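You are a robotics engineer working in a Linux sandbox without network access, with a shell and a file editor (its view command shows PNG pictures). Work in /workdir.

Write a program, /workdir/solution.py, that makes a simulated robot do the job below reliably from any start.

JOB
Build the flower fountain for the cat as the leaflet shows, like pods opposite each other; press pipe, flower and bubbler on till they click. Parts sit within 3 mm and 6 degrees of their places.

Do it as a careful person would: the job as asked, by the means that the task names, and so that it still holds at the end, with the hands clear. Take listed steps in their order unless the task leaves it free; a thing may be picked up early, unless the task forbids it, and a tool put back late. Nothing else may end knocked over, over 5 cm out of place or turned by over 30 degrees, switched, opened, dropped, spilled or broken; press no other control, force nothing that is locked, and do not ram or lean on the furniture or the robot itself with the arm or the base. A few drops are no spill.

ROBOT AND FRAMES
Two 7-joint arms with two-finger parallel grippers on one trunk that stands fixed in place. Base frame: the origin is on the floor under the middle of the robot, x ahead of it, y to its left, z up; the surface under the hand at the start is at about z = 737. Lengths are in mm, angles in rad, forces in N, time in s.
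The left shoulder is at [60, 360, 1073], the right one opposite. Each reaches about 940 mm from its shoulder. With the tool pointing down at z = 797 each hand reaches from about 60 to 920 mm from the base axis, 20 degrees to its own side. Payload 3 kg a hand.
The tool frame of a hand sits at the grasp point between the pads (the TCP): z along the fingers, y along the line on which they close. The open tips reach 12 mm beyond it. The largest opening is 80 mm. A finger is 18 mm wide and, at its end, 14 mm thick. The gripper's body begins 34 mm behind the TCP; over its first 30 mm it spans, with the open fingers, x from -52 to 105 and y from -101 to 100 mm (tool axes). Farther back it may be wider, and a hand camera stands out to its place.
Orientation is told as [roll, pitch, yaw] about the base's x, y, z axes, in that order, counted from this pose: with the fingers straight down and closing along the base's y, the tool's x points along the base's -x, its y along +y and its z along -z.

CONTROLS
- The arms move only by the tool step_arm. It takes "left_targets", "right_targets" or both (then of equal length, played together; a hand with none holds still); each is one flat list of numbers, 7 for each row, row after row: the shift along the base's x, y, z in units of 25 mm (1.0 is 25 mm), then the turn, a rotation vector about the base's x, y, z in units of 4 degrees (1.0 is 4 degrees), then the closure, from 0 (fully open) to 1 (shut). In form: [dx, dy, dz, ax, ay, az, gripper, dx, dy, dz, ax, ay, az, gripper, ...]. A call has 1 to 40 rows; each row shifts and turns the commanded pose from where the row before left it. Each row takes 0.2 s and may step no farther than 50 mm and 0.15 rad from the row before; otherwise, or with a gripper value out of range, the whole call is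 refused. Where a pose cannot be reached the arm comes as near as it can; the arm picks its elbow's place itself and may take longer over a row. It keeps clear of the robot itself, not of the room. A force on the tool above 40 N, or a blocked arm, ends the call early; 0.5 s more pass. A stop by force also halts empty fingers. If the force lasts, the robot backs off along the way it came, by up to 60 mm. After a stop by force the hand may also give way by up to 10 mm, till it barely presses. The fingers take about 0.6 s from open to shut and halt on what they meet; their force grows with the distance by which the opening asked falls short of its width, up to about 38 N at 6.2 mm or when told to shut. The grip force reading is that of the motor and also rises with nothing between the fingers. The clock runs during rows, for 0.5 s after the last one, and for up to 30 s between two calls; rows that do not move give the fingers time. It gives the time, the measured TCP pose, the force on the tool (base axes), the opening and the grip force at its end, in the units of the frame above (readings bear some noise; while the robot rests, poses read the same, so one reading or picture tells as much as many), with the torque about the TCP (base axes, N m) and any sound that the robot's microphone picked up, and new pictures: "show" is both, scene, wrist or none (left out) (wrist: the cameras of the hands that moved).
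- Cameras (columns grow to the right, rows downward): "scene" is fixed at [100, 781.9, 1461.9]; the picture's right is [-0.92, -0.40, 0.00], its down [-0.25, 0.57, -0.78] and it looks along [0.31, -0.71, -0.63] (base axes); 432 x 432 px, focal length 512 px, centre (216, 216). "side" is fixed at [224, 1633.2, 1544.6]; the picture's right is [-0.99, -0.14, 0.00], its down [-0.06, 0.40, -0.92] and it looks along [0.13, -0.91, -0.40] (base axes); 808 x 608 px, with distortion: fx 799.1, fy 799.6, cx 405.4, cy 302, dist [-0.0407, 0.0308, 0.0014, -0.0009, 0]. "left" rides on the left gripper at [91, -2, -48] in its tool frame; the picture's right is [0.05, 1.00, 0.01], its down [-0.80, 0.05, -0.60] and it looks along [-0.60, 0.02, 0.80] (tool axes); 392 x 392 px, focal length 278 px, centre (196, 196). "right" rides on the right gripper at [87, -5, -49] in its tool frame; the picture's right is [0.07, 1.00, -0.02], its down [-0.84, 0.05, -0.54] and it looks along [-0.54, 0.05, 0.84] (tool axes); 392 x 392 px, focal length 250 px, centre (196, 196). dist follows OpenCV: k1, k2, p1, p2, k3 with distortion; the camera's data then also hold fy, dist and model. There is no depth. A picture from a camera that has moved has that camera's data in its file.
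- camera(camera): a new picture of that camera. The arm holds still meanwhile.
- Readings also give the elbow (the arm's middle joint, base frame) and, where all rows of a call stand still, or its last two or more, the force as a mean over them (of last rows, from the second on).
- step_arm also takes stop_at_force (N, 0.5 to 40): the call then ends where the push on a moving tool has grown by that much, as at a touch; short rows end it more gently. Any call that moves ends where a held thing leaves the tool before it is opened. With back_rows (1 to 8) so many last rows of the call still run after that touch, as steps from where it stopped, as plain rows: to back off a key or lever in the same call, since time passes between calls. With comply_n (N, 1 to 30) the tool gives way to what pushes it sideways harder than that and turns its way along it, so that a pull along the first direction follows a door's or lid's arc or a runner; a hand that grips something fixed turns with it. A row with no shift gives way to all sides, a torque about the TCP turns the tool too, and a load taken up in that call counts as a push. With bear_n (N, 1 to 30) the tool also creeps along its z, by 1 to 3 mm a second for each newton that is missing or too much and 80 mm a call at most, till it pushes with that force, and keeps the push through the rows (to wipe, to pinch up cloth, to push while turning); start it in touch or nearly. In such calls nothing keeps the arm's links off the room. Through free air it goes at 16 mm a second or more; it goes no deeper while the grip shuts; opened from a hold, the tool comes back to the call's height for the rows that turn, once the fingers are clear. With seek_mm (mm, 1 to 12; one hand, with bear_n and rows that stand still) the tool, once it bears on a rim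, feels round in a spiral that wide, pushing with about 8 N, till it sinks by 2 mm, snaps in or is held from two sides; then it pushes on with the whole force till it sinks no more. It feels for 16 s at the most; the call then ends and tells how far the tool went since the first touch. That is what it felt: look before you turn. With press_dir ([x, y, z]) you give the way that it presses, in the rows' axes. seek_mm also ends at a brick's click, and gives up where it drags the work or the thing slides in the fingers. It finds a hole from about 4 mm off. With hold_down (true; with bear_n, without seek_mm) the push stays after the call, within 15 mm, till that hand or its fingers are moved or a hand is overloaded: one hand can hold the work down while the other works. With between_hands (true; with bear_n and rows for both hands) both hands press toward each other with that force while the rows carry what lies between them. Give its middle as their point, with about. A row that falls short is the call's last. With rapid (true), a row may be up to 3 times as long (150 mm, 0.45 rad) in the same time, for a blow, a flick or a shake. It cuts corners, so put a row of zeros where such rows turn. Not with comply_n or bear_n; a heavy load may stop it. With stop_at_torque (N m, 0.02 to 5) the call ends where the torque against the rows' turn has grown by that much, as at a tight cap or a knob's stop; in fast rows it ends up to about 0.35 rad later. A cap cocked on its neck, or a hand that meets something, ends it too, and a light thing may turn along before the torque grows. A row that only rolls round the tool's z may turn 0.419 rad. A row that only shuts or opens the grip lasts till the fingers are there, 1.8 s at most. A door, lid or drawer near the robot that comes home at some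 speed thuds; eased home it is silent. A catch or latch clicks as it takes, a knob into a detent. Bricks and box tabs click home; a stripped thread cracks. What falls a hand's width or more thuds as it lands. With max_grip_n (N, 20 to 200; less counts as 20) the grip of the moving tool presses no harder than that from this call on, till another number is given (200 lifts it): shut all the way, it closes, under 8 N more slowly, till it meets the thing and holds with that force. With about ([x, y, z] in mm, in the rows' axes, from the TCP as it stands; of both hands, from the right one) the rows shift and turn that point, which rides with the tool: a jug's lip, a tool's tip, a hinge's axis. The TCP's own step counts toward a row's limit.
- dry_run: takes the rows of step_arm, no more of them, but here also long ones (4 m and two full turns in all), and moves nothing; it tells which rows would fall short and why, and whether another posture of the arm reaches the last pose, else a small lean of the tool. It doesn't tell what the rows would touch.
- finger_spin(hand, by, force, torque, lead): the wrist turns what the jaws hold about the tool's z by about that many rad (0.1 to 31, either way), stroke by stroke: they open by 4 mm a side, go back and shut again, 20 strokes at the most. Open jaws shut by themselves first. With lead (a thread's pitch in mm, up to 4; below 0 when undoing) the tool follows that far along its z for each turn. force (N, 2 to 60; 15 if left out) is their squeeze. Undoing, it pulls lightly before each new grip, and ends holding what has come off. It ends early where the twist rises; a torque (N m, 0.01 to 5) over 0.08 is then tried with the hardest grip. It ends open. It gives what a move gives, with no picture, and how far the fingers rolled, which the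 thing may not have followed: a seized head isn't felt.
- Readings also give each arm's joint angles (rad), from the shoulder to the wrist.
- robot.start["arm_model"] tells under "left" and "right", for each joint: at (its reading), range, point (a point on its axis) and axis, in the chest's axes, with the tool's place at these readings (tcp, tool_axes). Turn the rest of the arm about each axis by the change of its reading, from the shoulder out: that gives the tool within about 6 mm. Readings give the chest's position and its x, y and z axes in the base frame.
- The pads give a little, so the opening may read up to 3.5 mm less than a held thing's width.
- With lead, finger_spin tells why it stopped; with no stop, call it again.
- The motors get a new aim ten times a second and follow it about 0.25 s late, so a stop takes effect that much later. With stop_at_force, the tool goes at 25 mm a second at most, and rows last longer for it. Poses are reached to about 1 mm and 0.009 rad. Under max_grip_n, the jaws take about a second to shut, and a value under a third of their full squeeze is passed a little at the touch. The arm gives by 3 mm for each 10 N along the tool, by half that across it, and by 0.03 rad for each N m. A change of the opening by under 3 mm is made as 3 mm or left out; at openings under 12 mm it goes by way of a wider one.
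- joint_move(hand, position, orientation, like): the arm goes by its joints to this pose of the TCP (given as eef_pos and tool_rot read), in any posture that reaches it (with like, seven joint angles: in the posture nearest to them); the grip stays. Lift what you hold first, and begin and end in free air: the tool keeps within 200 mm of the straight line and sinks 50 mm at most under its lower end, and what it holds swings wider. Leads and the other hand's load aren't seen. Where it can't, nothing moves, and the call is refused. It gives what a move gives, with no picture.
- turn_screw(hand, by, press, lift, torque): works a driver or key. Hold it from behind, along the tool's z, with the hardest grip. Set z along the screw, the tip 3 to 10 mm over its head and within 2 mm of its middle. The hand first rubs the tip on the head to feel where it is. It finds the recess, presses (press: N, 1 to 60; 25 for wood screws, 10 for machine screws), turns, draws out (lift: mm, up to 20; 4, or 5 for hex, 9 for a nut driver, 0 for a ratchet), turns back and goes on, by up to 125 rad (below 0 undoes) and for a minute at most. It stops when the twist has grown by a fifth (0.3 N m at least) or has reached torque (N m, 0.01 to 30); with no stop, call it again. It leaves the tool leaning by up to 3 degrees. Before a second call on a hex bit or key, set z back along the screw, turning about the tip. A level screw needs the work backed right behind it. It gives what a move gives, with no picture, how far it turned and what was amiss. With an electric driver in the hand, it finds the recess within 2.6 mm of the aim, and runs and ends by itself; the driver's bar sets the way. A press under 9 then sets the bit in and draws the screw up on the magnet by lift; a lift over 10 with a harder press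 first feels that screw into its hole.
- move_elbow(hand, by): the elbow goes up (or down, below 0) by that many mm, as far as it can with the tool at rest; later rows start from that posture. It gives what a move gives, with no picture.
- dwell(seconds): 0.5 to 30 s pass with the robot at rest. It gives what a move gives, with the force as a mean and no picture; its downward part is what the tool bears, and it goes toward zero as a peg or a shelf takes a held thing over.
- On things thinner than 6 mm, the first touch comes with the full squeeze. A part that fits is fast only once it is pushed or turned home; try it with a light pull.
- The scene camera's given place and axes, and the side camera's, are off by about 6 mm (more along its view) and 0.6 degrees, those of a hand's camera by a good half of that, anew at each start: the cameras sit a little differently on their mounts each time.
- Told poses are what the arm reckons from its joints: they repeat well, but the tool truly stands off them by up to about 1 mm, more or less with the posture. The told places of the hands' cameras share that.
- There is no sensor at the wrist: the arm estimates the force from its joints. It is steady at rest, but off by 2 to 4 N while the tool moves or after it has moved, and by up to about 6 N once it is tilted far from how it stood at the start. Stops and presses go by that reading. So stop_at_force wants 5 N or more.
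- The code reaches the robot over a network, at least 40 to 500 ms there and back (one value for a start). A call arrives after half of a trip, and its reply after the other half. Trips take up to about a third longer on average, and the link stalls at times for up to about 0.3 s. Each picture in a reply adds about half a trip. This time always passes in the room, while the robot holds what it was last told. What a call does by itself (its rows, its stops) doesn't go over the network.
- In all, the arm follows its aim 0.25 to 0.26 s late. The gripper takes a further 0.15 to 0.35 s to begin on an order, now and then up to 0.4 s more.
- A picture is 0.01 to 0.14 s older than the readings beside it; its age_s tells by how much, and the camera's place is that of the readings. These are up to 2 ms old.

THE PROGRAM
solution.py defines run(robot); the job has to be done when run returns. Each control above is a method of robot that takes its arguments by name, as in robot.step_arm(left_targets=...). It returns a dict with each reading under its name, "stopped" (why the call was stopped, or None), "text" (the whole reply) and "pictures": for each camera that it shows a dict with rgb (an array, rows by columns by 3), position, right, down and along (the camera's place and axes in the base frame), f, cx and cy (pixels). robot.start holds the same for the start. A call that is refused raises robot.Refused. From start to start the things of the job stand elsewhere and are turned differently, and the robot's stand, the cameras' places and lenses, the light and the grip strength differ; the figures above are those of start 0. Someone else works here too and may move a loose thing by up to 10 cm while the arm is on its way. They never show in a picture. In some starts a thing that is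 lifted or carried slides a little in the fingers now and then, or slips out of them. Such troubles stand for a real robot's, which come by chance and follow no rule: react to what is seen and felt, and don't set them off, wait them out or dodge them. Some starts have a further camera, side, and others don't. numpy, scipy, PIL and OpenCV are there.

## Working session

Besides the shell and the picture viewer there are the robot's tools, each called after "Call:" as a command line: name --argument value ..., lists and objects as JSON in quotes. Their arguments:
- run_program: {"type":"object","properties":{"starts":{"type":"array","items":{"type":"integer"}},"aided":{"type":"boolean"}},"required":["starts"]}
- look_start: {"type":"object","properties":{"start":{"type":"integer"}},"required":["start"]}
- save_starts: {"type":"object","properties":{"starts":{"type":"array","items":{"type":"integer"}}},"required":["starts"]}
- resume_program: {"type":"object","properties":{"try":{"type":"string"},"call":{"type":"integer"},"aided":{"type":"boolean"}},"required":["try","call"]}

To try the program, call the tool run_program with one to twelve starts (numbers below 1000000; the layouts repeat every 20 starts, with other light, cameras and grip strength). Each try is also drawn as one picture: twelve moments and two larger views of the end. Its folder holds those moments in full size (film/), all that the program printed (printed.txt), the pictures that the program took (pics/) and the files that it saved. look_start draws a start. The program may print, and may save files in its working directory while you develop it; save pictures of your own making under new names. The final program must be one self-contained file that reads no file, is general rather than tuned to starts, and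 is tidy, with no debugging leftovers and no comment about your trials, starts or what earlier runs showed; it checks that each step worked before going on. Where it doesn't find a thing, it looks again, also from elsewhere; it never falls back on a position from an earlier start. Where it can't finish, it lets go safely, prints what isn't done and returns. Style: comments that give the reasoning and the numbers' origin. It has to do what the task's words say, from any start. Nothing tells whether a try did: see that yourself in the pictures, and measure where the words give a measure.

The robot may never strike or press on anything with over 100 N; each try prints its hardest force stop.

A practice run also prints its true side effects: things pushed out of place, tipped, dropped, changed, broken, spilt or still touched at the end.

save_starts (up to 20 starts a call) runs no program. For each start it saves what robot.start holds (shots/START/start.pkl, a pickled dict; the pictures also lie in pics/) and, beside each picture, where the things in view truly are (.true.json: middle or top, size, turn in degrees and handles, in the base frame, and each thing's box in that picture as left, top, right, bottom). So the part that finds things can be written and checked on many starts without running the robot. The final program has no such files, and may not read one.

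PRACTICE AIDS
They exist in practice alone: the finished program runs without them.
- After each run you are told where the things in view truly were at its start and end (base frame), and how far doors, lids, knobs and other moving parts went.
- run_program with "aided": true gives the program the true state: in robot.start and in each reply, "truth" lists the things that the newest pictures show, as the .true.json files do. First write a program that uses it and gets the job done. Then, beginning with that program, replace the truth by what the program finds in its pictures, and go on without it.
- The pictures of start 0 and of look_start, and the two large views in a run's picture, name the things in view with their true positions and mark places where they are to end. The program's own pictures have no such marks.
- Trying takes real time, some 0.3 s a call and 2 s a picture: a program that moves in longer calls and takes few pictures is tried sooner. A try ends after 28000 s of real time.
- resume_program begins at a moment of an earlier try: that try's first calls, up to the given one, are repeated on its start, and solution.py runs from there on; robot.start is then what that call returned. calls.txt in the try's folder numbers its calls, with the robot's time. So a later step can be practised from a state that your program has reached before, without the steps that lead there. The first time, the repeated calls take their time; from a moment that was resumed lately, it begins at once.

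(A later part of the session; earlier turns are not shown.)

```bash
cd /workdir && cat src/20_vision.py
```

```text
# ------------------------------------------------------------------ vision
# Colour only proposes places. A thing counts as seen, and is measured, where the
# edges of its model fall on edges in the pictures.

def tints(rgb):
    """Warmth, greenness and lightness. They are logarithms, so that a difference
    between two places depends neither on the exposure nor on a colour cast."""
    return np.log(np.maximum(rgb, 0) + 10) @ np.float32([[1, 0, -1], [-1, 2, -1], [1 / 3] * 3]).T


def hidden(points, eye, things):
    """Which of the points have one of the things between them and the eye."""
    rays = unit(eye - points)
    result = np.zeros(len(points), bool)
    for thing in things:
        passing = np.linalg.norm(np.cross(thing.middle - points, rays), axis=1)
        if not (passing < math.hypot(thing.kind.radius, thing.kind.height / 2)).any():
            continue
        starts, ways = moved(np.linalg.inv(thing.pose), points), rays @ thing.pose[:3, :3]
        for faces in thing.kind.faces:
            rates = ways @ faces[:, :3].T + 1e-9
            crossings = -(starts @ faces[:, :3].T + faces[:, 3] + 0.6) / rates    # grazing is free
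            enters = np.where(rates < 0, crossings, 0).max(1)
            result |= np.where(rates > 0, crossings, np.inf).min(1) > np.maximum(enters, 2)
    return result


class View:
    """A picture of a hand's camera."""

    def __init__(self, picture, arm):
        self.arm = arm
        self.told = np.eye(4)
        self.told[:3] = np.transpose([picture[key] for key in ("right", "down", "along", "position")])
        self.focal = picture["f"]
        self.centre = np.array([picture["cx"], picture["cy"]]) - 0.5
        self.rgb = cv2.GaussianBlur(np.float32(picture["rgb"]), (0, 0), 0.6)
        self.size = np.array(self.rgb.shape[1::-1])
        solids = [block(*box) for box in finger_boxes(arm.width)]
        solids = [solid + 2.5 * np.sign(solid - solid.mean(0)) for solid in solids]
        self.fingers = Thing(Kind("fingers", WHITE, solids), arm.pose)

    @property
    def pose(self):
        return self.told @ self.arm.mount_error

    @property
    def eye(self):
        return self.pose[:3, 3]

    def pixels(self, points):
        pose = self.pose
        local = (points - pose[:3, 3]) @ pose[:3, :3]
        return self.centre + self.focal * local[..., :2] / np.maximum(local[..., 2:], 5)

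    def frames(self, points):
        pixels = self.pixels(points)
        return ((pixels > 4) & (pixels < self.size - 5)).all(-1)

    def mask(self, things):
        mask = np.zeros(self.size[::-1], np.uint8)
        for solid in (solid for thing in things for solid in thing.solids):
            outline = cv2.convexHull(np.int32(self.pixels(solid) * 8))
            cv2.fillConvexPoly(mask, outline, 1, shift=3)
        return mask

    def outline(self, thing):
        """Points 2.5 px apart on the thing's silhouette, and its direction there."""
        points, ways = [], []
        for solid in thing.solids:
            pixels = np.float32(self.pixels(solid))
            order = cv2.convexHull(pixels, clockwise=True, returnPoints=False).ravel()
            order = np.append(order, order[0])
            run = np.append(0, np.cumsum(np.linalg.norm(np.diff(pixels[order], axis=0), axis=1)))
            stations = np.arange(1, run[-1], max(2.5, run[-1] / 300))
            points.append(np.transpose([np.interp(stations, run, c) for c in solid[order].T]))
            ways.append(unit(np.diff(solid[order], axis=0))[np.searchsorted(run, stations) - 1])
        points, ways = np.vstack(points), np.vstack(ways)
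        beside = np.clip(self.pixels(points) + 2 * self.normals(points, ways), 0, self.size - 1)
        columns, rows = np.round(beside).astype(int).T
        outer = self.mask([thing])[rows, columns] == 0
        return points[outer], ways[outer]

    def normals(self, points, ways):
        """Outward normals, in the picture, of edges that run anticlockwise."""
        return unit(self.pixels(points + 0.1 * ways) - self.pixels(points))[:, ::-1] * [-1, 1]

    def edges(self, thing, others):
        """The thing's visible edges: points, normals, and the step in tint from outside to inside."""
        kind = thing.kind
        marks = kind.marks[moved(np.linalg.inv(thing.pose), self.eye)[2] > kind.marks[:, 2] + 15]
        points, ways = moved(thing.pose, marks[:, :3]), marks[:, 3:6] @ thing.pose[:3, :3].T
        steps = marks[:, 6:] * UP
        if kind not in BOWLS:
            outline, along = self.outline(thing)
            points, ways = np.vstack([points, outline]), np.vstack([ways, along])
            steps = np.vstack([steps, np.tile(unit(np.subtract(kind.tint, WOOD)), (len(outline), 1))])
        seen = self.frames(points)
        seen[seen] = ~hidden(points[seen], self.eye, [thing, self.fingers, *others])
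        return points[seen], self.normals(points, ways)[seen], steps[seen]

    def contrast(self, pixels, normals, steps):
        """Across the edge at each pixel (a row of them for each normal): the difference in
        colour, and a grade from 0 to 1 for how clear it is and how like the expected step."""
        inside, outside = (
            cv2.remap(self.rgb, np.float32(pixels + side * normals[:, None]), None,
                      cv2.INTER_CUBIC, borderMode=cv2.BORDER_REPLICATE) for side in (-0.8, 0.8))
        difference = np.linalg.norm(inside - outside, axis=-1)
        relative = (difference / (np.linalg.norm(inside + outside, axis=-1) / 2 + 40)) ** 2
        alike = np.einsum("ijk,ik->ij", unit(tints(inside) - tints(outside)), steps)
        alike[~steps.any(1)] = 1
        # The wood's grain stays under about 5 %.
        return difference, relative / (relative + 0.06 ** 2) * np.clip(0.6 + alike, 0.25, 1)

    def nearest_edges(self, pixels, normals, steps, reach):
        """For each pixel, how far out along its normal the best edge lies, and that edge's grade."""
        offsets = np.arange(-reach - 0.5, reach + 0.6, 0.5)
        difference, grade = self.contrast(
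            pixels[:, None] + offsets[:, None] * normals[:, None], normals, steps)
        before, here, after = difference[:, :-2], difference[:, 1:-1], difference[:, 2:]
        grade = grade[:, 1:-1] * (here >= before) * (here > after)
        peaks = offsets[1:-1] + 0.25 * (after - before) / np.maximum(2 * here - before - after, 1e-3)
        merit = grade ** 2 * np.sqrt(here) * np.exp(-0.5 * (offsets[1:-1] / reach) ** 2)
        best = np.arange(len(pixels)), merit.argmax(1)
        return np.clip(peaks[best], -reach, reach), grade[best]


def nudge(change, axes=np.eye(4)):
    """A small motion: a shift and a rotation vector, both in the given axes."""
    motion = frame(change[:3])
    motion[:3, :3] = Rotation.from_rotvec(change[3:]).as_matrix()
    return axes @ motion @ np.linalg.inv(axes)


class Match:
    """Where one picture has the edges of a thing's model."""

    def __init__(self, view, thing, others, reach, tolerance=None):
        self.view, self.tolerance = view, (tolerance or reach) / 3
        points, self.normals, steps = view.edges(thing, others)
        self.points = moved(np.linalg.inv(thing.pose), points)
        self.offsets = self.grades = np.zeros(0)
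        pixels = view.pixels(points)
        if len(pixels):
            self.offsets, self.grades = view.nearest_edges(pixels, self.normals, steps, reach)
        self.found = pixels + self.offsets[:, None] * self.normals

    def misses(self, pose):
        """With the thing in that pose, in px. Large ones are shrunk: they are other things' edges."""
        misses = ((self.view.pixels(moved(pose, self.points)) - self.found) * self.normals).sum(1)
        return self.grades * misses / (1 + (misses / self.tolerance) ** 2) ** 0.3


def support(views, thing, others=()):
    """The share of the thing's edges that the pictures show; 0 if too little of it is in view."""
    matches = [Match(view, thing, others, 1.5) for view in views]
    grades = np.hstack([[]] + [m.grades / (1 + (m.offsets / 1.3) ** 4) for m in matches])
    return float(grades.sum() / max(len(grades), 20))


def fitted(views, thing, spread, others=(), axes=None, reaches=(4, 2.5, 1.5)):
    """The thing, moved till its edges fit. spread: the doubt in each part of a nudge, 0 if fixed."""
    axes = frame(thing.middle) if axes is None else axes
    freedoms = np.diag(spread)[np.flatnonzero(spread)]
    start, change = thing.pose, np.zeros(len(freedoms))
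    for reach in reaches:
        matches = [Match(view, thing, others, reach) for view in views]

        def misses(trial):
            pose = nudge(trial @ freedoms, axes) @ start
            return np.hstack([trial] + [match.misses(pose) for match in matches])

        change = least_squares(misses, change, method="lm", xtol=1e-3, ftol=1e-4).x
        thing = Thing(thing.kind, nudge(change @ freedoms, axes) @ start)
    return thing


def scanned(views, poses, shifts, others=()):
    """Of these poses of a thing, each tried at all these shifts, the one that fits best."""
    best, best_score = poses[0], 0
    for thing in poses:
        total, count = 0, 20
        for view in views:
            points, normals, steps = (a[::len(a) // 90 + 1] for a in view.edges(thing, others))
            if len(points):
                total += view.contrast(view.pixels(points[:, None] + shifts), normals, steps)[1].sum(0)
                count += len(points)
        if np.max(total) / count > best_score:
            best_score = np.max(total) / count
            best = Thing(thing.kind, frame(shifts[np.argmax(total)]) @ thing.pose)
    return best


def spun(thing, step):
    """The thing at every turn about the vertical that looks different, that many mm apart."""
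    period = TURN if thing.tilt > 0.1 else TURN / thing.kind.symmetry if thing.kind.symmetry else 0
    size = np.linalg.norm((thing.corners - thing.middle)[:, :2], axis=1).max()
    angles = np.linspace(0, period, max(1, math.ceil(period * min(size, 60) / step)), endpoint=False)
    return [Thing(thing.kind, nudge([0, 0, 0, 0, 0, wrapped(a, period or TURN)], frame(thing.middle))
                  @ thing.pose) for a in angles]


def located(views, thing, within, others=(), doubt_z=0.0):
    """The thing as the pictures have it, up to that far from where it is thought to be."""
    step = 1.5 * math.dist(views[0].eye, thing.middle) / views[0].focal

    def shifts(reach):
        steps = np.arange(-math.ceil(reach / step), math.ceil(reach / step) + 1) * step
        return block(steps, steps, (0,))

    if thing.kind in BOWLS:         # a rim shows the place at any turn
        thing, within = scanned(views, [thing], shifts(within), others), 3 + doubt_z / 2
    thing = scanned(views, spun(thing, 2 * step), shifts(within), others)
    turning = 0.2 if thing.kind.symmetry or thing.tilt > 0.1 else 0
    return fitted(views, thing, (5, 5, doubt_z, 0, 0, turning), others)


def best_views(views, thing, others=(), count=3):
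    """The pictures that show most of the thing, the nearest first."""
    corners = thing.corners[::len(thing.corners) // 40 + 1]

    def share(view):
        return np.mean(view.frames(corners) & ~hidden(corners, view.eye, [view.fingers, *others]))

    ranked = [(share(view) - math.dist(view.eye, thing.middle) / 2000, view) for view in views]
    return [view for merit, view in sorted(ranked, key=lambda r: -r[0])[:count] if merit > 0.2]


class Chart:
    """Several pictures laid over each other on level planes, to find a colour in."""
    CELL = 2.5
    XS, YS = np.arange(200, 1100, CELL), np.arange(-850, 850, CELL)
    WEIGHTS = np.float32([1, 1, 0.5])       # shade changes the lightness most

    def __init__(self, views, table, covered=()):
        self.views, self.table, self.layers = views, table, []
        middle = (abs(self.YS) < 650)[:, None] & (abs(self.XS - 680) < 300)
        for view in views:
            free = np.float32(1 - cv2.dilate(view.mask([view.fingers, *covered]), np.ones((5, 5))))
            tint = tints(view.rgb)
            seen = self.flattened(view, np.dstack([tint, free]), UP * table)[middle]
            wood = seen[(seen[:, 3] > 0.99) & (seen[:, 0] > 0.28), :3]      # any wood is warm
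            if len(wood):
                wood = np.median(wood, axis=0)
                self.layers.append((view, wood * [1, 1, 0], (tint - wood) * self.WEIGHTS, free))
        # The table's top: the hull of the wide patches where all pictures show its wood.
        wooden = self.overlaid([np.float32(np.linalg.norm(steps, axis=-1) < 0.3)
                                for _, _, steps, _ in self.layers], [UP * table])
        wooden = cv2.morphologyEx(np.uint8(wooden > 0.8), cv2.MORPH_OPEN, np.ones((15, 15)))
        self.top = np.zeros_like(wooden)
        if wooden.any():
            cv2.fillConvexPoly(self.top, cv2.convexHull(cv2.findNonZero(wooden)), 1)
        self.top = cv2.dilate(self.top, np.ones((15, 15)))

    def flattened(self, view, image, offset):
        """What the image has at that offset from each cell."""
        lens = np.array([[view.focal, 0, view.centre[0]], [0, view.focal, view.centre[1]], [0, 0, 1]])
        cells = np.array([[self.CELL, 0, 0], [0, self.CELL, 0], offset + [self.XS[0], self.YS[0], 0] - view.eye])
        return cv2.warpPerspective(image, lens @ (cells @ view.pose[:3, :3]).T, (len(self.XS), len(self.YS)),
                                   flags=cv2.INTER_LINEAR | cv2.WARP_INVERSE_MAP)

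    def overlaid(self, images, offsets):
        """The mean of an image for each picture, at those offsets from each cell."""
        total = np.zeros((len(self.YS), len(self.XS), 2), np.float32)
        for (view, _, _, free), image in zip(self.layers, images):
            for offset in offsets:
                total += self.flattened(view, np.dstack([image * free, free]), offset)
        return total[..., 0] / np.maximum(total[..., 1], len(offsets))

    def likeness(self, tint, offsets):
        """From 0 to 1, how much of that tint the pictures have at those offsets from each cell."""
        images = []
        for _, wood, steps, _ in self.layers:
            step = np.float32(tint - wood) * self.WEIGHTS
            along = steps @ step / (step @ step)
            images.append(np.clip(1.2 * along, 0, 1) * np.clip(3 * unit(steps) @ unit(step) - 1.3, 0, 1))
        return self.overlaid(images, offsets)

    @staticmethod
    def mean(likeness, stencil):
        return cv2.filter2D(likeness, -1, np.float32(stencil) / stencil.sum())

    def proposals(self, thing, known, count):
        """The thing, which is given at x = y = 0, at the free places where its colour stands out most."""
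        kind = thing.kind
        beads = max(1, round(kind.height / kind.radius / 2))        # the pipe is a string of them
        likeness = self.likeness(
            kind.tint, moved(thing.pose, np.outer((np.arange(beads) + 0.5) / beads, UP * kind.height)))
        size = math.ceil((kind.radius + 10) / self.CELL)
        y, x = np.mgrid[-size:size + 1, -size:size + 1] * self.CELL
        ring = abs(np.hypot(x, y) - kind.radius - 6) < 4
        # The worst side counts, or the border of any large patch would stand out too.
        around = np.max([self.mean(likeness, ring & (side > 0)) for side in (x, -x, y, -y)], axis=0)
        merit = self.mean(likeness, np.clip(kind.radius + 1 - np.hypot(x, y), 0, 4)) - around
        free = self.top.copy()

        def strike_off(point, radius):
            cell = np.round((point[:2] - [self.XS[0], self.YS[0]]) / self.CELL)
            cv2.circle(free, (int(cell[0]), int(cell[1])), round(radius / self.CELL), 0, -1)

        for other in known:
            strike_off(other.middle, other.kind.radius + 4)
        for _ in range(count):
            _, peak, _, (column, row) = cv2.minMaxLoc(merit, free)
            if peak < 0.05:
                return
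            place = np.array([self.XS[column], self.YS[row], 0])
            strike_off(place, max(1.3 * kind.radius, 20))
            yield Thing(kind, frame(place) @ thing.pose), peak

    def leaflet(self, basin):
        """The leaflet's stand: a white strip with wood before it and, unlike a wall, at both ends."""
        likeness = self.likeness(LEAFLET.tint, [UP * self.table])[::2, ::2]
        y, x = np.mgrid[-50:51, -50:51] * 2 * self.CELL
        xs, ys = np.meshgrid(self.XS[::2] - basin.foot[0], self.YS[::2] - basin.foot[1])
        behind_basin = np.uint8((xs > 0) & (np.hypot(xs, ys) < 420))
        trials = []
        for yaw in np.arange(-45, 46, 2.5) * DEG:       # it faces the robot, to be read
            ahead, aside = x * math.cos(yaw) + y * math.sin(yaw), y * math.cos(yaw) - x * math.sin(yaw)
            strip, before, left, right = (
                self.mean(likeness, (abs(ahead - a) < 12) & (abs(aside - b) < half))
                for a, b, half in ((14, 0, 208), (-14, 0, 208), (10, 230, 18), (10, -230, 18)))
            _, peak, _, (column, row) = cv2.minMaxLoc(strip - before - 0.4 * (left + right), behind_basin)
            trials.append((peak, frame((self.XS[2 * column], self.YS[2 * row], self.table), yaw)))
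        pose = max(trials, key=lambda trial: trial[0])[1]
        shifts = block(np.arange(-8, 9, 2), np.arange(-40, 41, 2), (0,)) @ pose[:3, :3].T
        poses = [Thing(LEAFLET, pose @ frame(yaw=a * DEG)) for a in np.arange(-2, 2.1, 0.5)]
        return fitted(self.views, scanned(self.views, poses, shifts), (9, 9, 0, 0, 0, 0.1))


def calibrate(arm, views, bowls):
    """Finds how the arm's camera truly sits, from pictures of the bowls taken with the hand
    turned and leant in many ways. Returns the table's height, which comes out along with it."""
    doubt = np.array([3, 3, 5, 0.4 * DEG, 0.4 * DEG, 0.4 * DEG])        # as the robot's data say
    sightings = [(view, index, located([view], bowl, 12, doubt_z=8))
                 for index, bowl in enumerate(bowls) for view in best_views(views, bowl, (), len(views))]

    def placed(trial):
        arm.mount_error = nudge(trial[:6] * doubt)
        return [Thing(bowl.kind, bowl.pose @ frame((x, y, trial[6]), turn * DEG))
                for bowl, (x, y, turn) in zip(bowls, trial[7:].reshape(-1, 3))]

    def misses(trial):
        things = placed(trial)
        return np.hstack([2 * trial[:6], 0.1 * trial[6:]]
                         + [match.misses(things[index].pose) for index, match in matches])

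    best = np.zeros(7 + 3 * len(bowls))
    for reach in (12, 4, 2.5, 1.5):
        matches = [(index, Match(view, seen, (), min(reach, 2.5), reach)) for view, index, seen in sightings
                   if reach < 12 or support([view], seen) > 0.7]
        best = least_squares(misses, best, ftol=1e-5).x
        sightings = [(view, index, placed(best)[index]) for view, index, _ in sightings]
    if sum(support([view], seen) > 0.7 for view, _, seen in sightings) < max(4, 0.6 * len(sightings)):
        arm.mount_error = np.eye(4)
        raise Setback(f"the {arm.name} camera's pictures don't agree with each other")
    return bowls[0].foot[2] + best[6]
```

```bash
cd /workdir && cat src/30_arm.py
```

```text
# ------------------------------------------------------- room for the hand
# A stance is (x, y, z, yaw, pitch) of the TCP. The fingers always close along a
# level line; a positive pitch lifts the camera's side of the hand.

FINGERS_DOWN = np.diag([-1.0, 1.0, -1.0, 1.0])
FULL_OPENING = 80.0


def tool_pose(stance):
    return frame(stance[:3], stance[3], stance[4]) @ FINGERS_DOWN


def raised(stance, by):
    return np.add(stance, [0, 0, by, 0, 0])


def box_skin(xs, ys, zs, spacing):
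    """Points all over the surface of a box."""
    axes = [np.linspace(a, b, math.ceil(abs(b - a) / spacing) + 1) for a, b in (xs, ys, zs)]
    points = block(*axes)
    return points[((points == points.min(0)) | (points == points.max(0))).any(1)]


# The hand in tool axes, from the robot's data and a picture of it.
HAND_SKIN = np.vstack([
    box_skin((-18, 18), (-102, 102), (-42, -34), 4),        # palm
    box_skin((-23, 23), (-104, 104), (-100, -42), 7),
    box_skin((-53, -23), (-19, 19), (-86, -43), 6),         # box on its back
    box_skin((70, 118), (-22, 22), (-86, -36), 6),          # camera, with the bracket's play
    box_skin((29, 70), (-8, 8), (-100, -72), 6),            # camera stalk
    box_skin((-48, 48), (-92, 92), (-165, -100), 14),       # flange and its grip
    box_skin((-70, 70), (-70, 70), (-290, -165), 20)])      # wrist


def finger_boxes(opening):
    """Each finger: its tip, and its shank, which stands farther out."""
    half = opening / 2
    return [box for side in (-1, 1) for box in (
        ((-9, 9), (side * half, side * (half + 14.5)), (-8, 12)),
        ((-10, 10), (side * (half + 5), side * (half + 21)), (-20, -8)),
        ((-11, 11), (side * (half + 10), side * (half + 27)), (-34, -20)))]


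def hand_skin(opening):
    return np.vstack([HAND_SKIN] + [box_skin(*box, 4) for box in finger_boxes(opening)])


def part_skin(kind):
    """Points on a part's outline and underside, close enough that the pipe can't slip between."""
    return np.vstack([kind.corners * [s, s, 1]
                      for s in np.linspace(0, 1, math.ceil(kind.radius / 10) + 1)])


class Relief:
    """Height map of the table and of what stands on it.

    All things count as solid down to the table, so where the hand is clear, the
    way straight up from there is clear too.
    """
    CELL = 1.5
    ORIGIN = np.array([0.0, -1000.0])
    SHAPE = (1334, 900)         # y, x: more than both arms reach

    def __init__(self, things, table):
        self.grown = {}
        self.heights = np.full(self.SHAPE, table, np.float32)
        solids = [piece for thing in things for piece in self.pieces(thing)]
        for solid in sorted(solids, key=lambda s: s[:, 2].max()):
            cells = np.round((solid[:, :2] - self.ORIGIN) / self.CELL).astype(np.int32)
            cv2.fillConvexPoly(self.heights, cv2.convexHull(cells), float(solid[:, 2].max()))

    @staticmethod
    def pieces(thing):
        if thing.kind is not LEAFLET:
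            return thing.solids
        # The slope as stairs, set 8 mm outward for the doubt about its place.
        return [moved(thing.pose, block((z * 186 / 265 - 12, 205), (-220, 220), (z,)))
                for z in range(5, 275, 5)]

    def lift_needed(self, points, margin):
        """How far the points must rise to keep that margin all round; negative if they do."""
        if margin not in self.grown:
            size = 2 * round(margin / self.CELL) + 1
            disc = cv2.getStructuringElement(cv2.MORPH_ELLIPSE, (size, size))
            self.grown[margin] = cv2.dilate(self.heights, disc)
        cells = np.round((points[:, :2] - self.ORIGIN) / self.CELL).astype(int)
        columns, rows = np.clip(cells, 0, np.array(self.SHAPE[::-1]) - 1).T
        return float((self.grown[margin][rows, columns] - points[:, 2]).max())

    def crowding(self, points):
        """A cost for standing there: 0 with room all round, infinite where it would touch."""
        for margin, over, cost in ((9, 3, 0.0), (6, 2.5, 0.5), (3, 2, 2.0), (1.5, 1, 5.0)):
            if self.lift_needed(points, margin) < -over:
                return cost
        return math.inf


# -------------------------------------------------------------------- arms

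class Link:
    """The robot, with its latest readings."""

    def __init__(self, robot):
        self.robot = robot
        self.readings = robot.start

    def call(self, control, **arguments):
        try:
            reply = getattr(self.robot, control)(**arguments)
        except self.robot.Refused as refusal:
            raise Setback(f"{control} was refused: {refusal}") from refusal
        if "left_eef_pos" in reply:
            self.readings = reply
        return reply


class Arm:
    ROW_MM, ROW_RAD, MOST_ROWS = 25.0, 4 * DEG, 40      # step_arm's units and limit
    # Link lengths, from the points of arm_model: shoulder to elbow, elbow to
    # wrist, and the wrist's offsets along and across the tool's axis.
    UPPER, FORE, WRIST_BACK, WRIST_ASIDE = 326.6, 392.8, 207.0, 88.0
    FORE_KINK = 0.212           # the forearm's roll axis dips this far under its line

    def __init__(self, link, name):
        self.link, self.name = link, name
        self.side = 1 if name == "left" else -1
        start = link.robot.start
        model = start["arm_model"][name]
        self.shoulder = np.add(start["chest position"], model["point"][0])
        self.twist_range = sorted(self.side * limit for limit in model["range"][6])
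        self.opening = FULL_OPENING     # as last told
        self.mount_error = np.eye(4)    # of its camera, found by calibration
        self.held = None                # a Thing, with its pose in tool axes

    def reading(self, name):
        return self.link.readings[f"{self.name}_{name}"]

    @property
    def pose(self):
        pose = frame(self.reading("eef_pos"))
        pose[:3, :3] = Rotation.from_euler("xyz", self.reading("tool_rot")).as_matrix()
        return pose @ FINGERS_DOWN

    @property
    def stance(self):
        _, pitch, yaw = self.reading("tool_rot")
        return np.array([*self.reading("eef_pos"), yaw, pitch])

    @property
    def width(self):
        return self.reading("width")

    def skin(self):
        """Points on the hand and on what it holds, in tool axes."""
        if self.held is None:
            return hand_skin(max(self.width, self.opening))
        return np.vstack([hand_skin(self.width), moved(self.held.pose, part_skin(self.held.kind))])

    def bearing(self, point):
        return math.atan2(point[1] - self.shoulder[1], point[0] - self.shoulder[0])

    def polar(self, stance):
        """Bearing and distance from the shoulder, height, twist within the wrist's range, pitch."""
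        bearing, middle = self.bearing(stance), np.mean(self.twist_range)
        return np.array([bearing, math.dist(stance[:2], self.shoulder[:2]), stance[2],
                         middle + wrapped(stance[3] - bearing - middle), stance[4]])

    def path(self, start, end, step_mm, step_rad):
        """Stances from start to end on an arc round the shoulder, which stays in reach."""
        a, b = self.polar(start), self.polar(end)
        change = b - a
        length = np.linalg.norm(change[:3] * [max(a[1], b[1]), 1, 1])
        angle = math.hypot(change[0] + change[3], change[4])
        count = max(1, math.ceil(length / step_mm), math.ceil(angle / step_rad))
        return [np.array([*(self.shoulder + radius * heading(bearing))[:2], z, bearing + twist, pitch])
                for bearing, radius, z, twist, pitch in np.linspace(a, b, count + 1)[1:]]

    def strain(self, stance):
        """A cost for nearness to the joints' limits with the elbow up; infinite out of reach."""
        pose = tool_pose(stance)
        fingers, outward = pose[:3, 2], heading(self.bearing(stance))
        across = unit(outward - fingers * (outward @ fingers))
        offset = across
        for _ in range(3):      # the wrist's offset follows the forearm, and the forearm the wrist
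            wrist = pose[:3, 3] - self.WRIST_BACK * fingers - self.WRIST_ASIDE * offset - self.shoulder
            span = np.linalg.norm(wrist)
            cosine = (self.FORE ** 2 + span ** 2 - self.UPPER ** 2) / (2 * self.FORE * span)
            slope = math.asin(wrist[2] / span) - math.acos(np.clip(cosine, -1, 1)) - self.FORE_KINK
            forearm = math.cos(slope) * unit(wrist * [1, 1, 0]) + math.sin(slope) * UP
            bend = forearm @ across
            offset = unit(forearm - fingers * (forearm @ fingers) + across * max(0, 0.5 - bend))
        middle = np.mean(self.twist_range)
        twist = self.polar(stance)[3] + math.asin(np.clip(np.cross(across, offset) @ fingers, -1, 1))
        spare = [(self.UPPER + self.FORE - 6 - span) / 45,      # stretched
                 (span - 222) / 40,                             # folded: the elbow stops at 213 mm
                 (bend + 0.35) / 0.6,                           # wrist straight, then bent backward
                 (np.ptp(self.twist_range) / 2 - 0.08 - abs(twist - middle)) / 0.4]
        if min(spare) < 0:
            return math.inf
        return 3 * sum(max(0.0, 1 - s) ** 2 for s in spare)

    def rows(self, stances):
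        rows, last = [], self.pose
        for pose in map(tool_pose, stances):
            turn = Rotation.from_matrix(pose[:3, :3] @ last[:3, :3].T).as_rotvec()
            rows.append([*(pose[:3, 3] - last[:3, 3]) / self.ROW_MM, *turn / self.ROW_RAD])
            last = pose
        return rows

    def targets(self, rows):
        closure = float(np.clip(1 - self.opening / FULL_OPENING, 0, 1))
        return {f"{self.name}_targets": [float(v) for row in rows for v in (*row, closure)]}

    def step(self, rows, **options):
        return self.link.call("step_arm", **self.targets(rows), **options)

    def stay(self, rows=2, **options):
        return self.step([[0] * 6] * rows, **options)

    def reaches(self, stops):
        """Whether the robot says that it can go through these stances from where it is."""
        stances = [self.stance]
        for stop in stops:
            stances += self.path(stances[-1], stop, 200, 0.7)
        reply = self.link.call("dry_run", **self.targets(self.rows(stances[1:])[:self.MOST_ROWS]))
        return "fall short" not in reply["text"]

    def go(self, stops, step_mm=45.0):
        """Moves through free air, resting for a row at each stop so that no corner is cut."""
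        stances = [self.stance]
        for stop in stops:
            stances += self.path(stances[-1], stop, step_mm, 0.14) + [stop]
        stances = stances[1:-1]
        for first in range(0, len(stances), self.MOST_ROWS):
            leg = stances[first:first + self.MOST_ROWS]
            reply = self.step(self.rows(leg))
            if reply["stopped"] or math.dist(self.stance[:3], leg[-1][:3]) > 6:
                raise Setback(f"the {self.name} arm fell short: {reply['stopped'] or 'out of reach'}")

    def settle(self, stance, point=np.zeros(3)):
        """Nudges the hand till a point that rides with it is where the stance puts it."""
        goal = moved(tool_pose(stance), point)
        for _ in range(4):
            miss = goal - moved(self.pose, point)
            if np.linalg.norm(miss[:2]) < 0.35:     # about the least step that the joints take
                return
            self.step([[*miss / self.ROW_MM, 0, 0, 0]])

    def feel_down(self, height, force=7.0):
        """Lowers the TCP slowly to that height; tells whether it touched something first."""
        drop = self.stance[2] - height
        count = int(np.clip(math.ceil(drop / 3), 1, self.MOST_ROWS))
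        reply = self.step([[0, 0, -drop / count / self.ROW_MM, 0, 0, 0]] * count, stop_at_force=force)
        return reply

    def open(self, opening):
        self.opening = min(opening, FULL_OPENING)
        self.stay(1)

    def shut(self, force):
        self.opening = 0.0
        self.stay(2, max_grip_n=force)
```

```bash
cd /workdir && cat src/aided_job.py
```

```text
import pickle,builtins
LOG=[]
def print(*a):
    t=' '.join(map(str,a)); LOG.append(t)
    if any(w in t for w in('MOVED','INHAND','SETBACK','TILTED','BUILT','MISSED','NOREACH','DOWNSTOP')): builtins.print(t[:150])
np.set_printoptions(precision=1,suppress=True,linewidth=200)
NAMES={'fountain pump':PUMP,'pump foam block':FOAM,'riser pipe':PIPE,'filter carrier':CARRIER,'charcoal pod':CHARCOAL,'resin pod':RESIN,'drinking dish':DISH,'leaf collar':COLLAR,'flower spout':FLOWER,'spout bubbler':BUBBLER,'fountain basin':BASIN,'fountain leaflet':LEAFLET}
def from_truth(t):
    k=NAMES[t['name']]; yaw=t['yaw']*DEG; p=np.array([*t['centre'][:2],t['foot_top_z'][0]])
    if k is LEAFLET: yaw+=TURN/4; p=p-96.5*heading(yaw)
    if k is COLLAR: p=p-2.4*heading(yaw)
    return Thing(k,frame(p,yaw))
class Job:
    def __init__(s,robot):
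        s.link=Link(robot); s.arms=[Arm(s.link,n) for n in('left','right')]; s.shots=[]
        s.truth=robot.start['truth']; s.built=[]; s.cur=None
    def shot(s,arm,tag,thing=None):
        r=s.link.call('camera',camera=arm.name); p=dict(r['pictures'][arm.name]); s.truth=r['truth']
        p['png']=cv2.imencode('.png',p.pop('rgb'))[1]
        p.update(tag=tag,hand=arm.name,truth=r['truth'],tool=arm.pose,w=arm.width,t=s.link.readings['time_s'],n=len(s.built),q=arm.reading('joint angles'),held=None if arm.held is None else arm.held.pose,thing=None if thing is None else (thing.kind.name,thing.pose))
        s.shots.append(p)
    def true(s,thing):
        others=[o for o in s.things if o.kind is thing.kind and o is not thing and o is not s.cur]
        def pick(T):
            T=[t for t in T if NAMES.get(t['name']) is thing.kind and all(math.dist(t['centre'],o.middle)>6 for o in others)]
            return min(T,key=lambda t:math.dist(t['centre'],thing.middle)) if T else None
        t=pick(s.truth)
        for cam in ['scene','left','right']+['side']*('side' in s.link.robot.start['pictures']):
            if t is None: t=pick(s.link.call('camera',camera=cam)['truth'])
        if t is None: raise Setback('UNSEEN '+thing.kind.name)
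        return t
    def relief(s,skip=None): return Relief([t for t in s.things if t is not skip],s.table)
    def route(s,arm,start,end,relief,skin,floor):
        z=max(start[2],end[2],floor)
        for st in [start]+arm.path(start,end,12,.12):
            z=max(z,st[2]+relief.lift_needed(moved(tool_pose(st),skin),12)+12)
        return [raised(start,z-start[2]),raised(end,z-end[2]),end]
    def travel(s,arm,end,skip=None):
        stops=s.route(arm,arm.stance,end,s.relief(skip),arm.skin(),s.table+(0 if arm.held else 130))
        if not arm.reaches(stops): print('NOREACH',arm.name,stops,arm.reading('joint angles')); raise Setback('no reach')
        arm.go(stops,28 if arm.held else 45)
    def park(s,arm):
        p=arm.shoulder+450*heading(arm.side*.6); d=s.basin.foot-p
        yaw=arm.bearing(p)+np.clip(math.atan2(d[1],d[0])-arm.bearing(p),-2.6,2.6)
        st=np.array([p[0],p[1],s.table+270,yaw,-.2])
        if math.dist(st[:3],arm.stance[:3])>10: arm.opening=80; s.travel(arm,st)
    def other(s,arm): return s.arms[arm is s.arms[0]]
    def eye(s,target,yaw,pitch,dist,ang):
        R=tool_pose([0,0,0,yaw,pitch])[:3,:3]
        return np.array([*(target-R@(np.array([89,0,-51])+dist*np.array([-math.sin(ang),0,math.cos(ang)]))),yaw,pitch])
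    def look(s,arm,target,dist,like,tag,thing=None):
        rel=s.relief(); skin=hand_skin(80); C=[]
        for dy in turns(12):
            for pitch in {like[4],0,.3,.55}:
                for off in(0,.2,.4):
                    ang=np.clip(pitch,.38,.62)+off
                    st=s.eye(target,like[3]+dy,pitch,dist,ang)
                    c=abs(wrapped(dy))*.7+abs(pitch-like[4])+2*abs(ang-pitch)+arm.strain(st)*.3+(5 if ang>.85 else 0)
                    if c<math.inf: C.append((c,st))
        D=[]
        for c,st in sorted(C,key=lambda c:c[0])[:40]:
            up=max(0,rel.lift_needed(moved(tool_pose(st),skin),12)+15); st=raised(st,up); D.append((c+up/30+arm.strain(st)*.1,st))
        arm.opening=80
        for c,st in sorted(D,key=lambda c:c[0])[:6]:
            try: s.travel(arm,st)
            except Setback as e: print(e); continue
            return s.shot(arm,tag,thing)
        raise Setback('no look')
    def plan(s,thing,goals,relay=False):
        k=thing.kind; rel=s.relief(thing); O=[]; cache={}
        def cost(arm,st,opening,rise):
            key=(tuple(np.round([*st[:3],100*(st[3]%TURN),100*st[4]])),opening)
            if (arm.name,key) not in cache:
                c=max(arm.strain(st),arm.strain(raised(st,rise)))
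                if c<math.inf:
                    if key not in cache: cache[key]=rel.crowding(moved(tool_pose(st),skins[opening]))
                    c+=cache[key]
                cache[arm.name,key]=c
            return cache[arm.name,key]
        skins={o:hand_skin(k.grip_width+o) for o in(14,7)}
        for arm in s.arms:
            for lean in k.leans:
                th=lean*DEG; h=k.grip_height+(12*math.cos(th)+9*abs(math.sin(th))-12)*(k not in(CARRIER,DISH,PIPE,FLOWER))
                for g in turns(k.grip_sides):
                    back=3*math.sin(th); a=np.array([*(thing.foot+h*UP+back*heading(thing.yaw+g)),thing.yaw+g,th]); ca=cost(arm,a,14,140)
                    if ca==math.inf: continue
                    for goal,extra in goals:
                        b=np.array([*(goal.foot+h*UP+back*heading(goal.yaw+g)),goal.yaw+g,th]); cb=cost(arm,b,7,max(30,s.table+170-b[2]))
                        if cb<math.inf: O.append((ca+cb+extra+abs(lean)/15+.1*abs(arm.polar(a)[3]-arm.polar(b)[3])+.05*abs(arm.polar(a)[3]),arm,a,b,goal))
        return sorted(O,key=lambda o:o[0])
    def seat(s,i):
        k=STEPS[i]; at=np.zeros(3); base=s.basin
        if k is FOAM: at=np.array([FOAM_BAY*(1 if i==1 else -1),0,0])
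        if k in(CHARCOAL,RESIN): at=CUPS[i-5]; base=s.built[4]
        p=moved(base.pose,at); p[2]=s.table+k.seat
        n=k.symmetry or 24; n*=1+n%2
        return [(Thing(k,frame(p,s.basin.yaw+a)),0) for a in turns(n)]
    def log(s,arm,tag,r=None):
        ex=[l for l in (r['text'] if r else '').split('\n') if l and not l.startswith(('left','right','chest','time_s'))]
        print(' ',tag,s.link.readings['time_s'],arm.stance[:3],'F',arm.reading('contact_force'),'w',arm.width,arm.reading('grip_force'),[e[:170] for e in ex if 'as much as was asked' not in e] or '')
    def build(s,i):
        k=STEPS[i]
        s.cur=thing=[t for t in s.things if t.kind is k and t not in s.built][0]
        O=s.plan(thing,s.seat(i)); relay=not O
        if relay:
            rel=s.relief(thing); spots=[]
            hull=cv2.convexHull(np.float32(s.spots))
            for p in block(range(300,800,30),range(-300,300,30),(s.table,)):
                if cv2.pointPolygonTest(hull,tuple(p[:2]),True)>k.radius-20 and rel.lift_needed(part_skin(k)*[1,1,0]+p,30)<1: spots.append(p)
            spots.sort(key=lambda p:max(math.dist(p[:2],a.shoulder[:2]) for a in s.arms))
            O=s.plan(thing,[(Thing(k,frame(p,s.basin.yaw+a)),j*.2) for j,p in enumerate(spots[:4]) for a in turns(4)])
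        if not O: raise Setback('no plan')
        c,arm,a,b,goal=O[0]; print(k.name,arm.name,'RELAY' if relay else '','cost %.1f'%c,'pick',a[:3],a[3:]/DEG,'place',b[3:]/DEG)
        s.park(s.other(arm))
        if k in(CARRIER,DISH): s.shot(s.other(arm),'idle')
        s.look(arm,s.basin.foot+UP*min(k.entry,110),170 if k.entry<110 else 140,b,'site')
        nb=from_truth(s.true(s.basin))
        if math.dist(nb.foot,s.basin.foot)>1.5 or abs(wrapped(nb.yaw-s.basin.yaw))>.02:
            print('BASINMOVED',s.basin.foot,nb.foot,s.link.readings['time_s']); D=nb.pose@np.linalg.inv(s.basin.pose)
            for t in s.built+[s.basin]: t.pose=D@t.pose
            raise Setback('basin moved')
        s.look(arm,thing.middle,max(130,2.3*k.radius,k.height*1.8),a,'part',thing)
        t=s.true(thing); new=from_truth(t)
        if t['tilt']>5: print('TILTED',k.name,t['centre'],t['tilt']); return False
        if math.dist(new.foot,thing.foot)>2: print('MOVED',s.link.readings['time_s'],k.name,thing.foot,new.foot-thing.foot,'dyaw %.0f'%(wrapped(new.yaw-thing.yaw)/DEG)); thing.pose=new.pose; raise Setback('moved')
        arm.opening=k.grip_width+14
        s.travel(arm,raised(a,thing.foot[2]+k.height+24-a[2])); arm.settle(np.r_[a[:2],arm.stance[2],a[3:]])
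        s.shot(arm,'hover',thing); t=s.true(thing); new=from_truth(t)
        if math.dist(new.foot,thing.foot)>2: print('MOVED at hover',s.link.readings['time_s'],k.name,thing.foot,new.foot-thing.foot,'dyaw %.0f'%(wrapped(new.yaw-thing.yaw)/DEG)); thing.pose=new.pose; raise Setback('moved')
        r=arm.feel_down(a[2]); 
        if r['stopped']: s.log(arm,'DOWNSTOP',r)
        s.shot(arm,'open',thing)
        arm.shut(20 if k is FOAM else 200); s.log(arm,'grip')
        if not -10<arm.width-k.grip_width<2:
            print('MISSED',s.true(thing)); thing.pose=from_truth(s.true(thing)).pose; arm.open(k.grip_width+14); arm.go([raised(arm.stance,60)]); raise Setback('missed')
        hold=np.linalg.inv(arm.pose)@thing.pose; hold[1,3]-=moved(hold,UP*k.grip_height)[1]; arm.held=Thing(k,hold)
        s.shot(arm,'ref',thing)
        def inhand(tag):
            s.shot(arm,tag); exp=Thing(k,arm.pose@hold); t=s.true(exp); d=from_truth(t).foot-exp.foot
            if abs(d).max()>1.8 or t['tilt']>2: print('  INHAND',tag,k.name,d,'tilt',t['tilt'],'dyaw %.0f'%(wrapped(t['yaw']*DEG-exp.yaw)/DEG),'w',arm.width,'t',s.link.readings['time_s'])
            if arm.width<k.grip_width-11:
                arm.held=None; thing.pose=from_truth(t).pose; arm.open(80); raise Setback('DROPPED')
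        arm.go([raised(arm.stance,28)],10); inhand('lift')
        entry=0 if relay else k.entry-k.seat
        s.travel(arm,raised(b,entry+14),thing); inhand('over')
        if k in(CARRIER,DISH): s.shot(s.other(arm),'idle')
        foot=hold[:3,3]; st=raised(b,entry+14); st[:2]+=(goal.foot-moved(tool_pose(st),foot))[:2]
        arm.feel_down(st[2]-10); st[2]=arm.stance[2]; arm.settle(st,foot)
        gap=lambda: moved(arm.pose,foot)[2]-goal.foot[2]
        r=arm.feel_down(b[2]-4); s.log(arm,'touch gap %.1f'%gap(),r); snap='snap' in r['text']
        if gap()>2.5 and not relay:
            r=arm.stay(4,bear_n=12,seek_mm=3,press_dir=[0,0,-1]); s.log(arm,'SEEK gap %.1f'%gap(),r); snap|='snap' in r['text']
            if gap()>2.5: r=arm.feel_down(b[2]-4); s.log(arm,'touch gap %.1f'%gap(),r)
        if k.clicks and not relay and not snap and gap()<4:
            for f in(20,30):
                r=arm.stay(4,bear_n=f,press_dir=[0,0,-1]); s.log(arm,'press gap %.1f'%gap(),r)
                if 'snap' in r['text']: break
        if arm.reading('contact_force')[2]>6: arm.stay(4,bear_n=2,press_dir=[0,0,-1]); s.log(arm,'eased')
        arm.open(k.grip_width+7); arm.held=None; thing.pose=goal.pose
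        arm.go([raised(arm.stance,max(45,s.table+(150 if i>2 else 100)-arm.stance[2]))],15); s.shot(arm,'after',thing)
        t=s.true(thing); thing.pose=from_truth(t).pose; print('  RESULT',k.name,thing.foot-goal.foot,t['tilt'],'basin',from_truth(s.true(s.basin)).foot-s.basin.foot)
        if relay: raise Setback('relayed')
        s.built.append(thing); return True
    def run(s):
        L,Rt=s.arms
        for arm in s.arms: arm.go([raised(arm.stance,max(0,1060-arm.stance[2]))])
        for arm in s.arms: arm.go([np.array([480,arm.side*430,1060,0,.55])])
        for arm in s.arms:
            for x,y,p in((480,430,.55),(480,130,.55),(600,130,.1),(600,430,.1)):
                arm.go([np.array([x,arm.side*y,1060,0,p])]); s.shot(arm,'survey')
        s.truth=list({(t['name'],tuple(t['centre'])):t for T in [s.link.robot.start['truth']]+[p['truth'] for p in s.shots] for t in T}.values())
        s.things=[from_truth(t) for t in s.truth if t['name'] in NAMES]; print(len(s.things),[t['name'] for t in s.truth if t['name'] not in NAMES])
        s.basin=[t for t in s.things if t.kind is BASIN][0]; s.table=s.basin.foot[2]; s.spots=[t.foot[:2] for t in s.things]
        if not any(t.kind is LEAFLET for t in s.things):
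            ts=[t for p in s.shots for t in p['truth'] if 'leaflet' in t['name']]
            s.things.append(from_truth(ts[0]) if ts else Thing(LEAFLET,frame(s.basin.foot+[120,0,0])))
        for arm in s.arms:
            s.park(s.other(arm)); az=arm.bearing(s.basin.foot)
            for tw,pitch,d in((-1.5,0,170),(-1.5,.5,200),(0,-.2,240),(0,.1,170),(1.5,.5,200),(1.5,0,170),(3,.1,170),(3,.6,200)):
                st=s.eye(s.basin.foot+20*UP,az-arm.side*tw,pitch,d,.5)
                st=raised(st,max(0,s.relief().lift_needed(moved(tool_pose(st),arm.skin()),12)+15))
                if arm.strain(st)==math.inf: print('cal skip',arm.name,tw,pitch); continue
                try: s.travel(arm,st); s.shot(arm,'cal')
                except Setback as e: print(e)
        for i in range(len(STEPS)):
            for n in range(4):
                try:
                    if not s.build(i): return
                    break
                except Setback as e:
                    print('SETBACK',e)
                    if any(a.held for a in s.arms): return
            else: return
def run(robot):
    j=Job(robot)
    try: j.run()
    finally: pickle.dump(j.shots,open('shots.pkl','wb')); print('BUILT',len(j.built)); open('log.txt','w').write('\n'.join(LOG))
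```

```bash
cd /workdir && cat vt.py shots.py t_vis1.py t_vis2.py mont.py tools_truth.py t_plan.py; ls runs v
```

```text
"""offline harness for the vision"""
import time,sys,pickle
exec(''.join(open(f'src/{n}.py').read() for n in('10_parts','20_vision','30_arm')))
from shots import load,RUNS
from mont import mont
np.set_printoptions(precision=2,suppress=True,linewidth=200)
NAMES={'fountain pump':PUMP,'pump foam block':FOAM,'riser pipe':PIPE,'filter carrier':CARRIER,'charcoal pod':CHARCOAL,'resin pod':RESIN,'drinking dish':DISH,'leaf collar':COLLAR,'flower spout':FLOWER,'spout bubbler':BUBBLER,'fountain basin':BASIN,'fountain leaflet':LEAFLET}
KINDS={k.name:k for k in NAMES.values()}
def from_truth(t):
    k=NAMES[t['name']]; yaw=t['yaw']*DEG; p=np.array([*t['centre'][:2],t['foot_top_z'][0]])
    if k is LEAFLET: yaw+=TURN/4; p=p-96.5*heading(yaw)
    if k is COLLAR: p=p-2.4*heading(yaw)
    return Thing(k,frame(p,yaw))
class FA:
    def __init__(s): s.mount_error=np.eye(4)
def view(p,arms):
    a=arms[p['hand']]; a.width=p['w']; a.pose=p['tool']; v=View(p,a); v.p=p; return v
def world(S): return [from_truth(t) for t in {(t['name'],tuple(t['centre'])):t for p in S for t in p['truth'] if t['name'] in NAMES}.values()]
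def err(t,W):
    C=[w for w in W if w.kind is t.kind]
    if not C: return np.full(4,np.nan)
    w=min(C,key=lambda w:math.dist(w.foot,t.foot))
    return np.r_[t.foot-w.foot,wrapped(t.yaw-w.yaw,TURN/(t.kind.symmetry or 1))/DEG*(t.kind.symmetry>0 or t.kind is LEAFLET)]
def draw(v,things,others=(),scale=3,crop=None):
    im=cv2.resize(v.p['rgb'],None,fx=scale,fy=scale,interpolation=cv2.INTER_CUBIC)
    for t in things:
        m=Match(v,t,[o for o in others if o is not t],1.5)
        for q,o,g in zip(v.pixels(moved(t.pose,m.points)),m.offsets,m.grades):
            cv2.circle(im,tuple(((q+.5)*scale-.5).round().astype(int)),1,(0,255,0) if g/(1+(o/1.3)**4)>.5 else (255,0,0),-1)
    if crop:
        c=(v.pixels(things[0].middle)+.5)*scale; im=cv2.getRectSubPix(im,(crop,crop),tuple(map(float,c.round())))
    return im
def setup(r):
    S=load(r); arms=dict(left=FA(),right=FA()); C=pickle.load(open('v/cal.pkl','rb'))[r]
    for h in arms: arms[h].mount_error=C[h]
    return S,arms,C['z']
import pickle,cv2,numpy as np,glob,sys
from mont import mont
def load(run):
    S=pickle.load(open(f'runs/{run}/shots.pkl','rb'))
    for p in S:
        if 'png' in p: p['rgb']=cv2.imdecode(p.pop('png'),1)
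    return S
RUNS=['011_start1']+[f'014_start{i}' for i in range(2,10)]
from vt import *
import os
CAL=pickle.load(open('v/cal.pkl','rb')) if os.path.exists('v/cal.pkl') else {}
for r in RUNS if len(sys.argv)<2 else sys.argv[1:]:
    S=load(r); arms=dict(left=FA(),right=FA()); t0=time.time()
    V=[view(p,arms) for p in S if p['tag']=='survey']; W=world([p for p in S if p['tag'] in('survey','cal')])
    ch=Chart(V,737); B=[]; print(r,'table',W[0].foot[2])
    for k in BOWLS:
        C=[]
        for t,pk in ch.proposals(Thing(k,frame(UP*737)),6):
            vs=best_views(V,t,[],1)
            if vs: t=located(vs,t,30,[],10); C.append((support(vs,t),pk,t))
        print('  ',k.name,[('%.2f/%.2f'%c[:2]) for c in C]); B.append(max(C,key=lambda c:c[0])[2])
    z=np.mean([b.foot[2] for b in B])
    for b in B: b.pose[2,3]=z
    B=[located(best_views(V,b,B,2),b,6,[]) for b in B]; R=[]
    for h,a in arms.items():
        vs=[view(p,arms) for p in S if p['tag'] in('survey','cal') and p['hand']==h]
        zz=calibrate(a,vs,B); B2=[located(best_views(vs,b,[],3) or vs,Thing(b.kind,frame((*b.foot[:2],zz),b.yaw)),8) for b in B]; R.append(B2)
        print('  ',h,len(vs),a.mount_error[:3,3],Rotation.from_matrix(a.mount_error[:3,:3]).as_rotvec()/DEG,*[err(b,W) for b in B2],np.array([support(vs,b,[o for o in B2 if o is not b]) for b in B2]))
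    z=np.mean([B2[0].foot[2] for B2 in R]); CAL[r]=dict(z=z,**{h:a.mount_error for h,a in arms.items()})
    L=Chart(V,z,B2).leaflet(B2[0]); print('   leaflet',err(L,W),'%.2f'%support(V,L),'%.1fs'%(time.time()-t0))
pickle.dump(CAL,open('v/cal.pkl','wb'))
from vt import *
for r in RUNS if len(sys.argv)<2 else sys.argv[1:]:
    S,arms,z=setup(r); t0=time.time()
    V=[view(p,arms) for p in S if p['tag']=='survey']; W=world([p for p in S if p['n']==0 and p['tag'] in('survey','cal','site','part')])
    big=[w for w in W if w.kind in BOWLS+(LEAFLET,)]
    ch=Chart(V,z,big); known=[]; o=[]
    for k in (FOAM,FOAM,COLLAR,FLOWER,CHARCOAL,CHARCOAL,PUMP,BUBBLER,RESIN,RESIN,PIPE):
        C=[(0,0,0,None)]
        for t,pk in ch.proposals(Thing(k,frame(UP*(z+8*(k is PIPE)))),known,5):
            vs=best_views(V,t,big,2)
            if vs: t=located(vs,t,8,big); su=support(vs,t,big); C.append((su+pk,su,pk,t))
        C.sort(key=lambda c:-c[0]); known.append(C[0][3]); e=err(C[0][3],W)
        bad=[c for c in C if c[3] is None or np.hypot(*err(c[3],W)[:2])>5][0]
        o.append('%s %.2f/%.2f|%.2f/%.2f%s'%(k.name[:2],*C[0][1:3],*bad[1:3],'' if np.hypot(*e[:2])<2 and abs(e[3])<4 else ' ERR'+str(e)))
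    print(r[-2:],*o[1:])
import pickle,numpy as np,cv2,sys
from PIL import Image
def mont(ims,cols,path,scale=1):
    ims=[cv2.resize(i,None,fx=scale,fy=scale,interpolation=cv2.INTER_CUBIC) if scale!=1 else i for i in ims]
    while len(ims)%cols: ims.append(np.zeros_like(ims[0]))
    Image.fromarray(np.vstack([np.hstack(ims[i:i+cols]) for i in range(0,len(ims),cols)])).save(path)
if __name__=='__main__':
    S=pickle.load(open(sys.argv[1]+'/shots.pkl','rb'))
    a,b=int(sys.argv[2]),int(sys.argv[3])
    mont([s['rgb'] for s in S[a:b]],int(sys.argv[4]),'v/m.png',float(sys.argv[5]))
    print([(i+a,s.get('tag')) for i,s in enumerate(S[a:b])])
import json,glob,pickle,sys
def truth(s):
    T={}
    for f in sorted(glob.glob(f'shots/{s}/pics/*.true.json')):
        for t in json.load(open(f))['things']:
            T[(t['name'],tuple(t['centre']))]=t
    return sorted(T.values(),key=lambda t:t['name'])
if __name__=='__main__':
  for s in range(20):
    st=pickle.load(open(f'shots/{s}/start.pkl','rb'))
    print(s,st['left_eef_pos'],st['right_eef_pos'],[ (c,p['f']) for c,p in st['pictures'].items()], st['pictures']['scene']['position'])
    print('   ','; '.join(f"{t['name'].split()[-2][:4]+t['name'].split()[-1][:4]} {int(t['centre'][0])},{int(t['centre'][1])},{int(t['yaw'])}" for t in truth(s)))
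import time,pickle,sys
from solution import *
from tools_truth import truth
class R: pass
for st in list(range(20))+[27]:
    r=R(); r.start=pickle.load(open(f'shots/{st}/start.pkl','rb')); r.start['truth']=truth(st)
    s=Job(r); s.things=[from_truth(t) for t in s.truth]; s.basin=[t for t in s.things if t.kind is BASIN][0]; s.table=s.basin.foot[2]
    out=[];t0=time.time()
    for i,k in enumerate(STEPS):
        thing=[t for t in s.things if t.kind is k and t not in s.built][0]
        G=s.seat(i);O=s.plan(thing,G)
        out.append(f"{k.name[:4]}:"+(f"{O[0][1].name[0]}{O[0][0]:.0f}/{O[0][2][4]/DEG:.0f}" if O else 'NONE'))
        thing.pose=G[0][0].pose; s.built.append(thing)
    print(st,' '.join(out),'%.0fs'%(time.time()-t0))
runs:
002_start0
003_start7
004_start0
006_start0
007_start0
008_start0
009_start0
010_start0
010_start1
011_start1
012_start1
013_start1
014_start2
014_start3
014_start4
014_start5
014_start6
014_start7
014_start8
014_start9
015_start8

v:
cal.pkl
cols.pkl
m.png
m0.png
m1.png
m2.png
scenes.png
```

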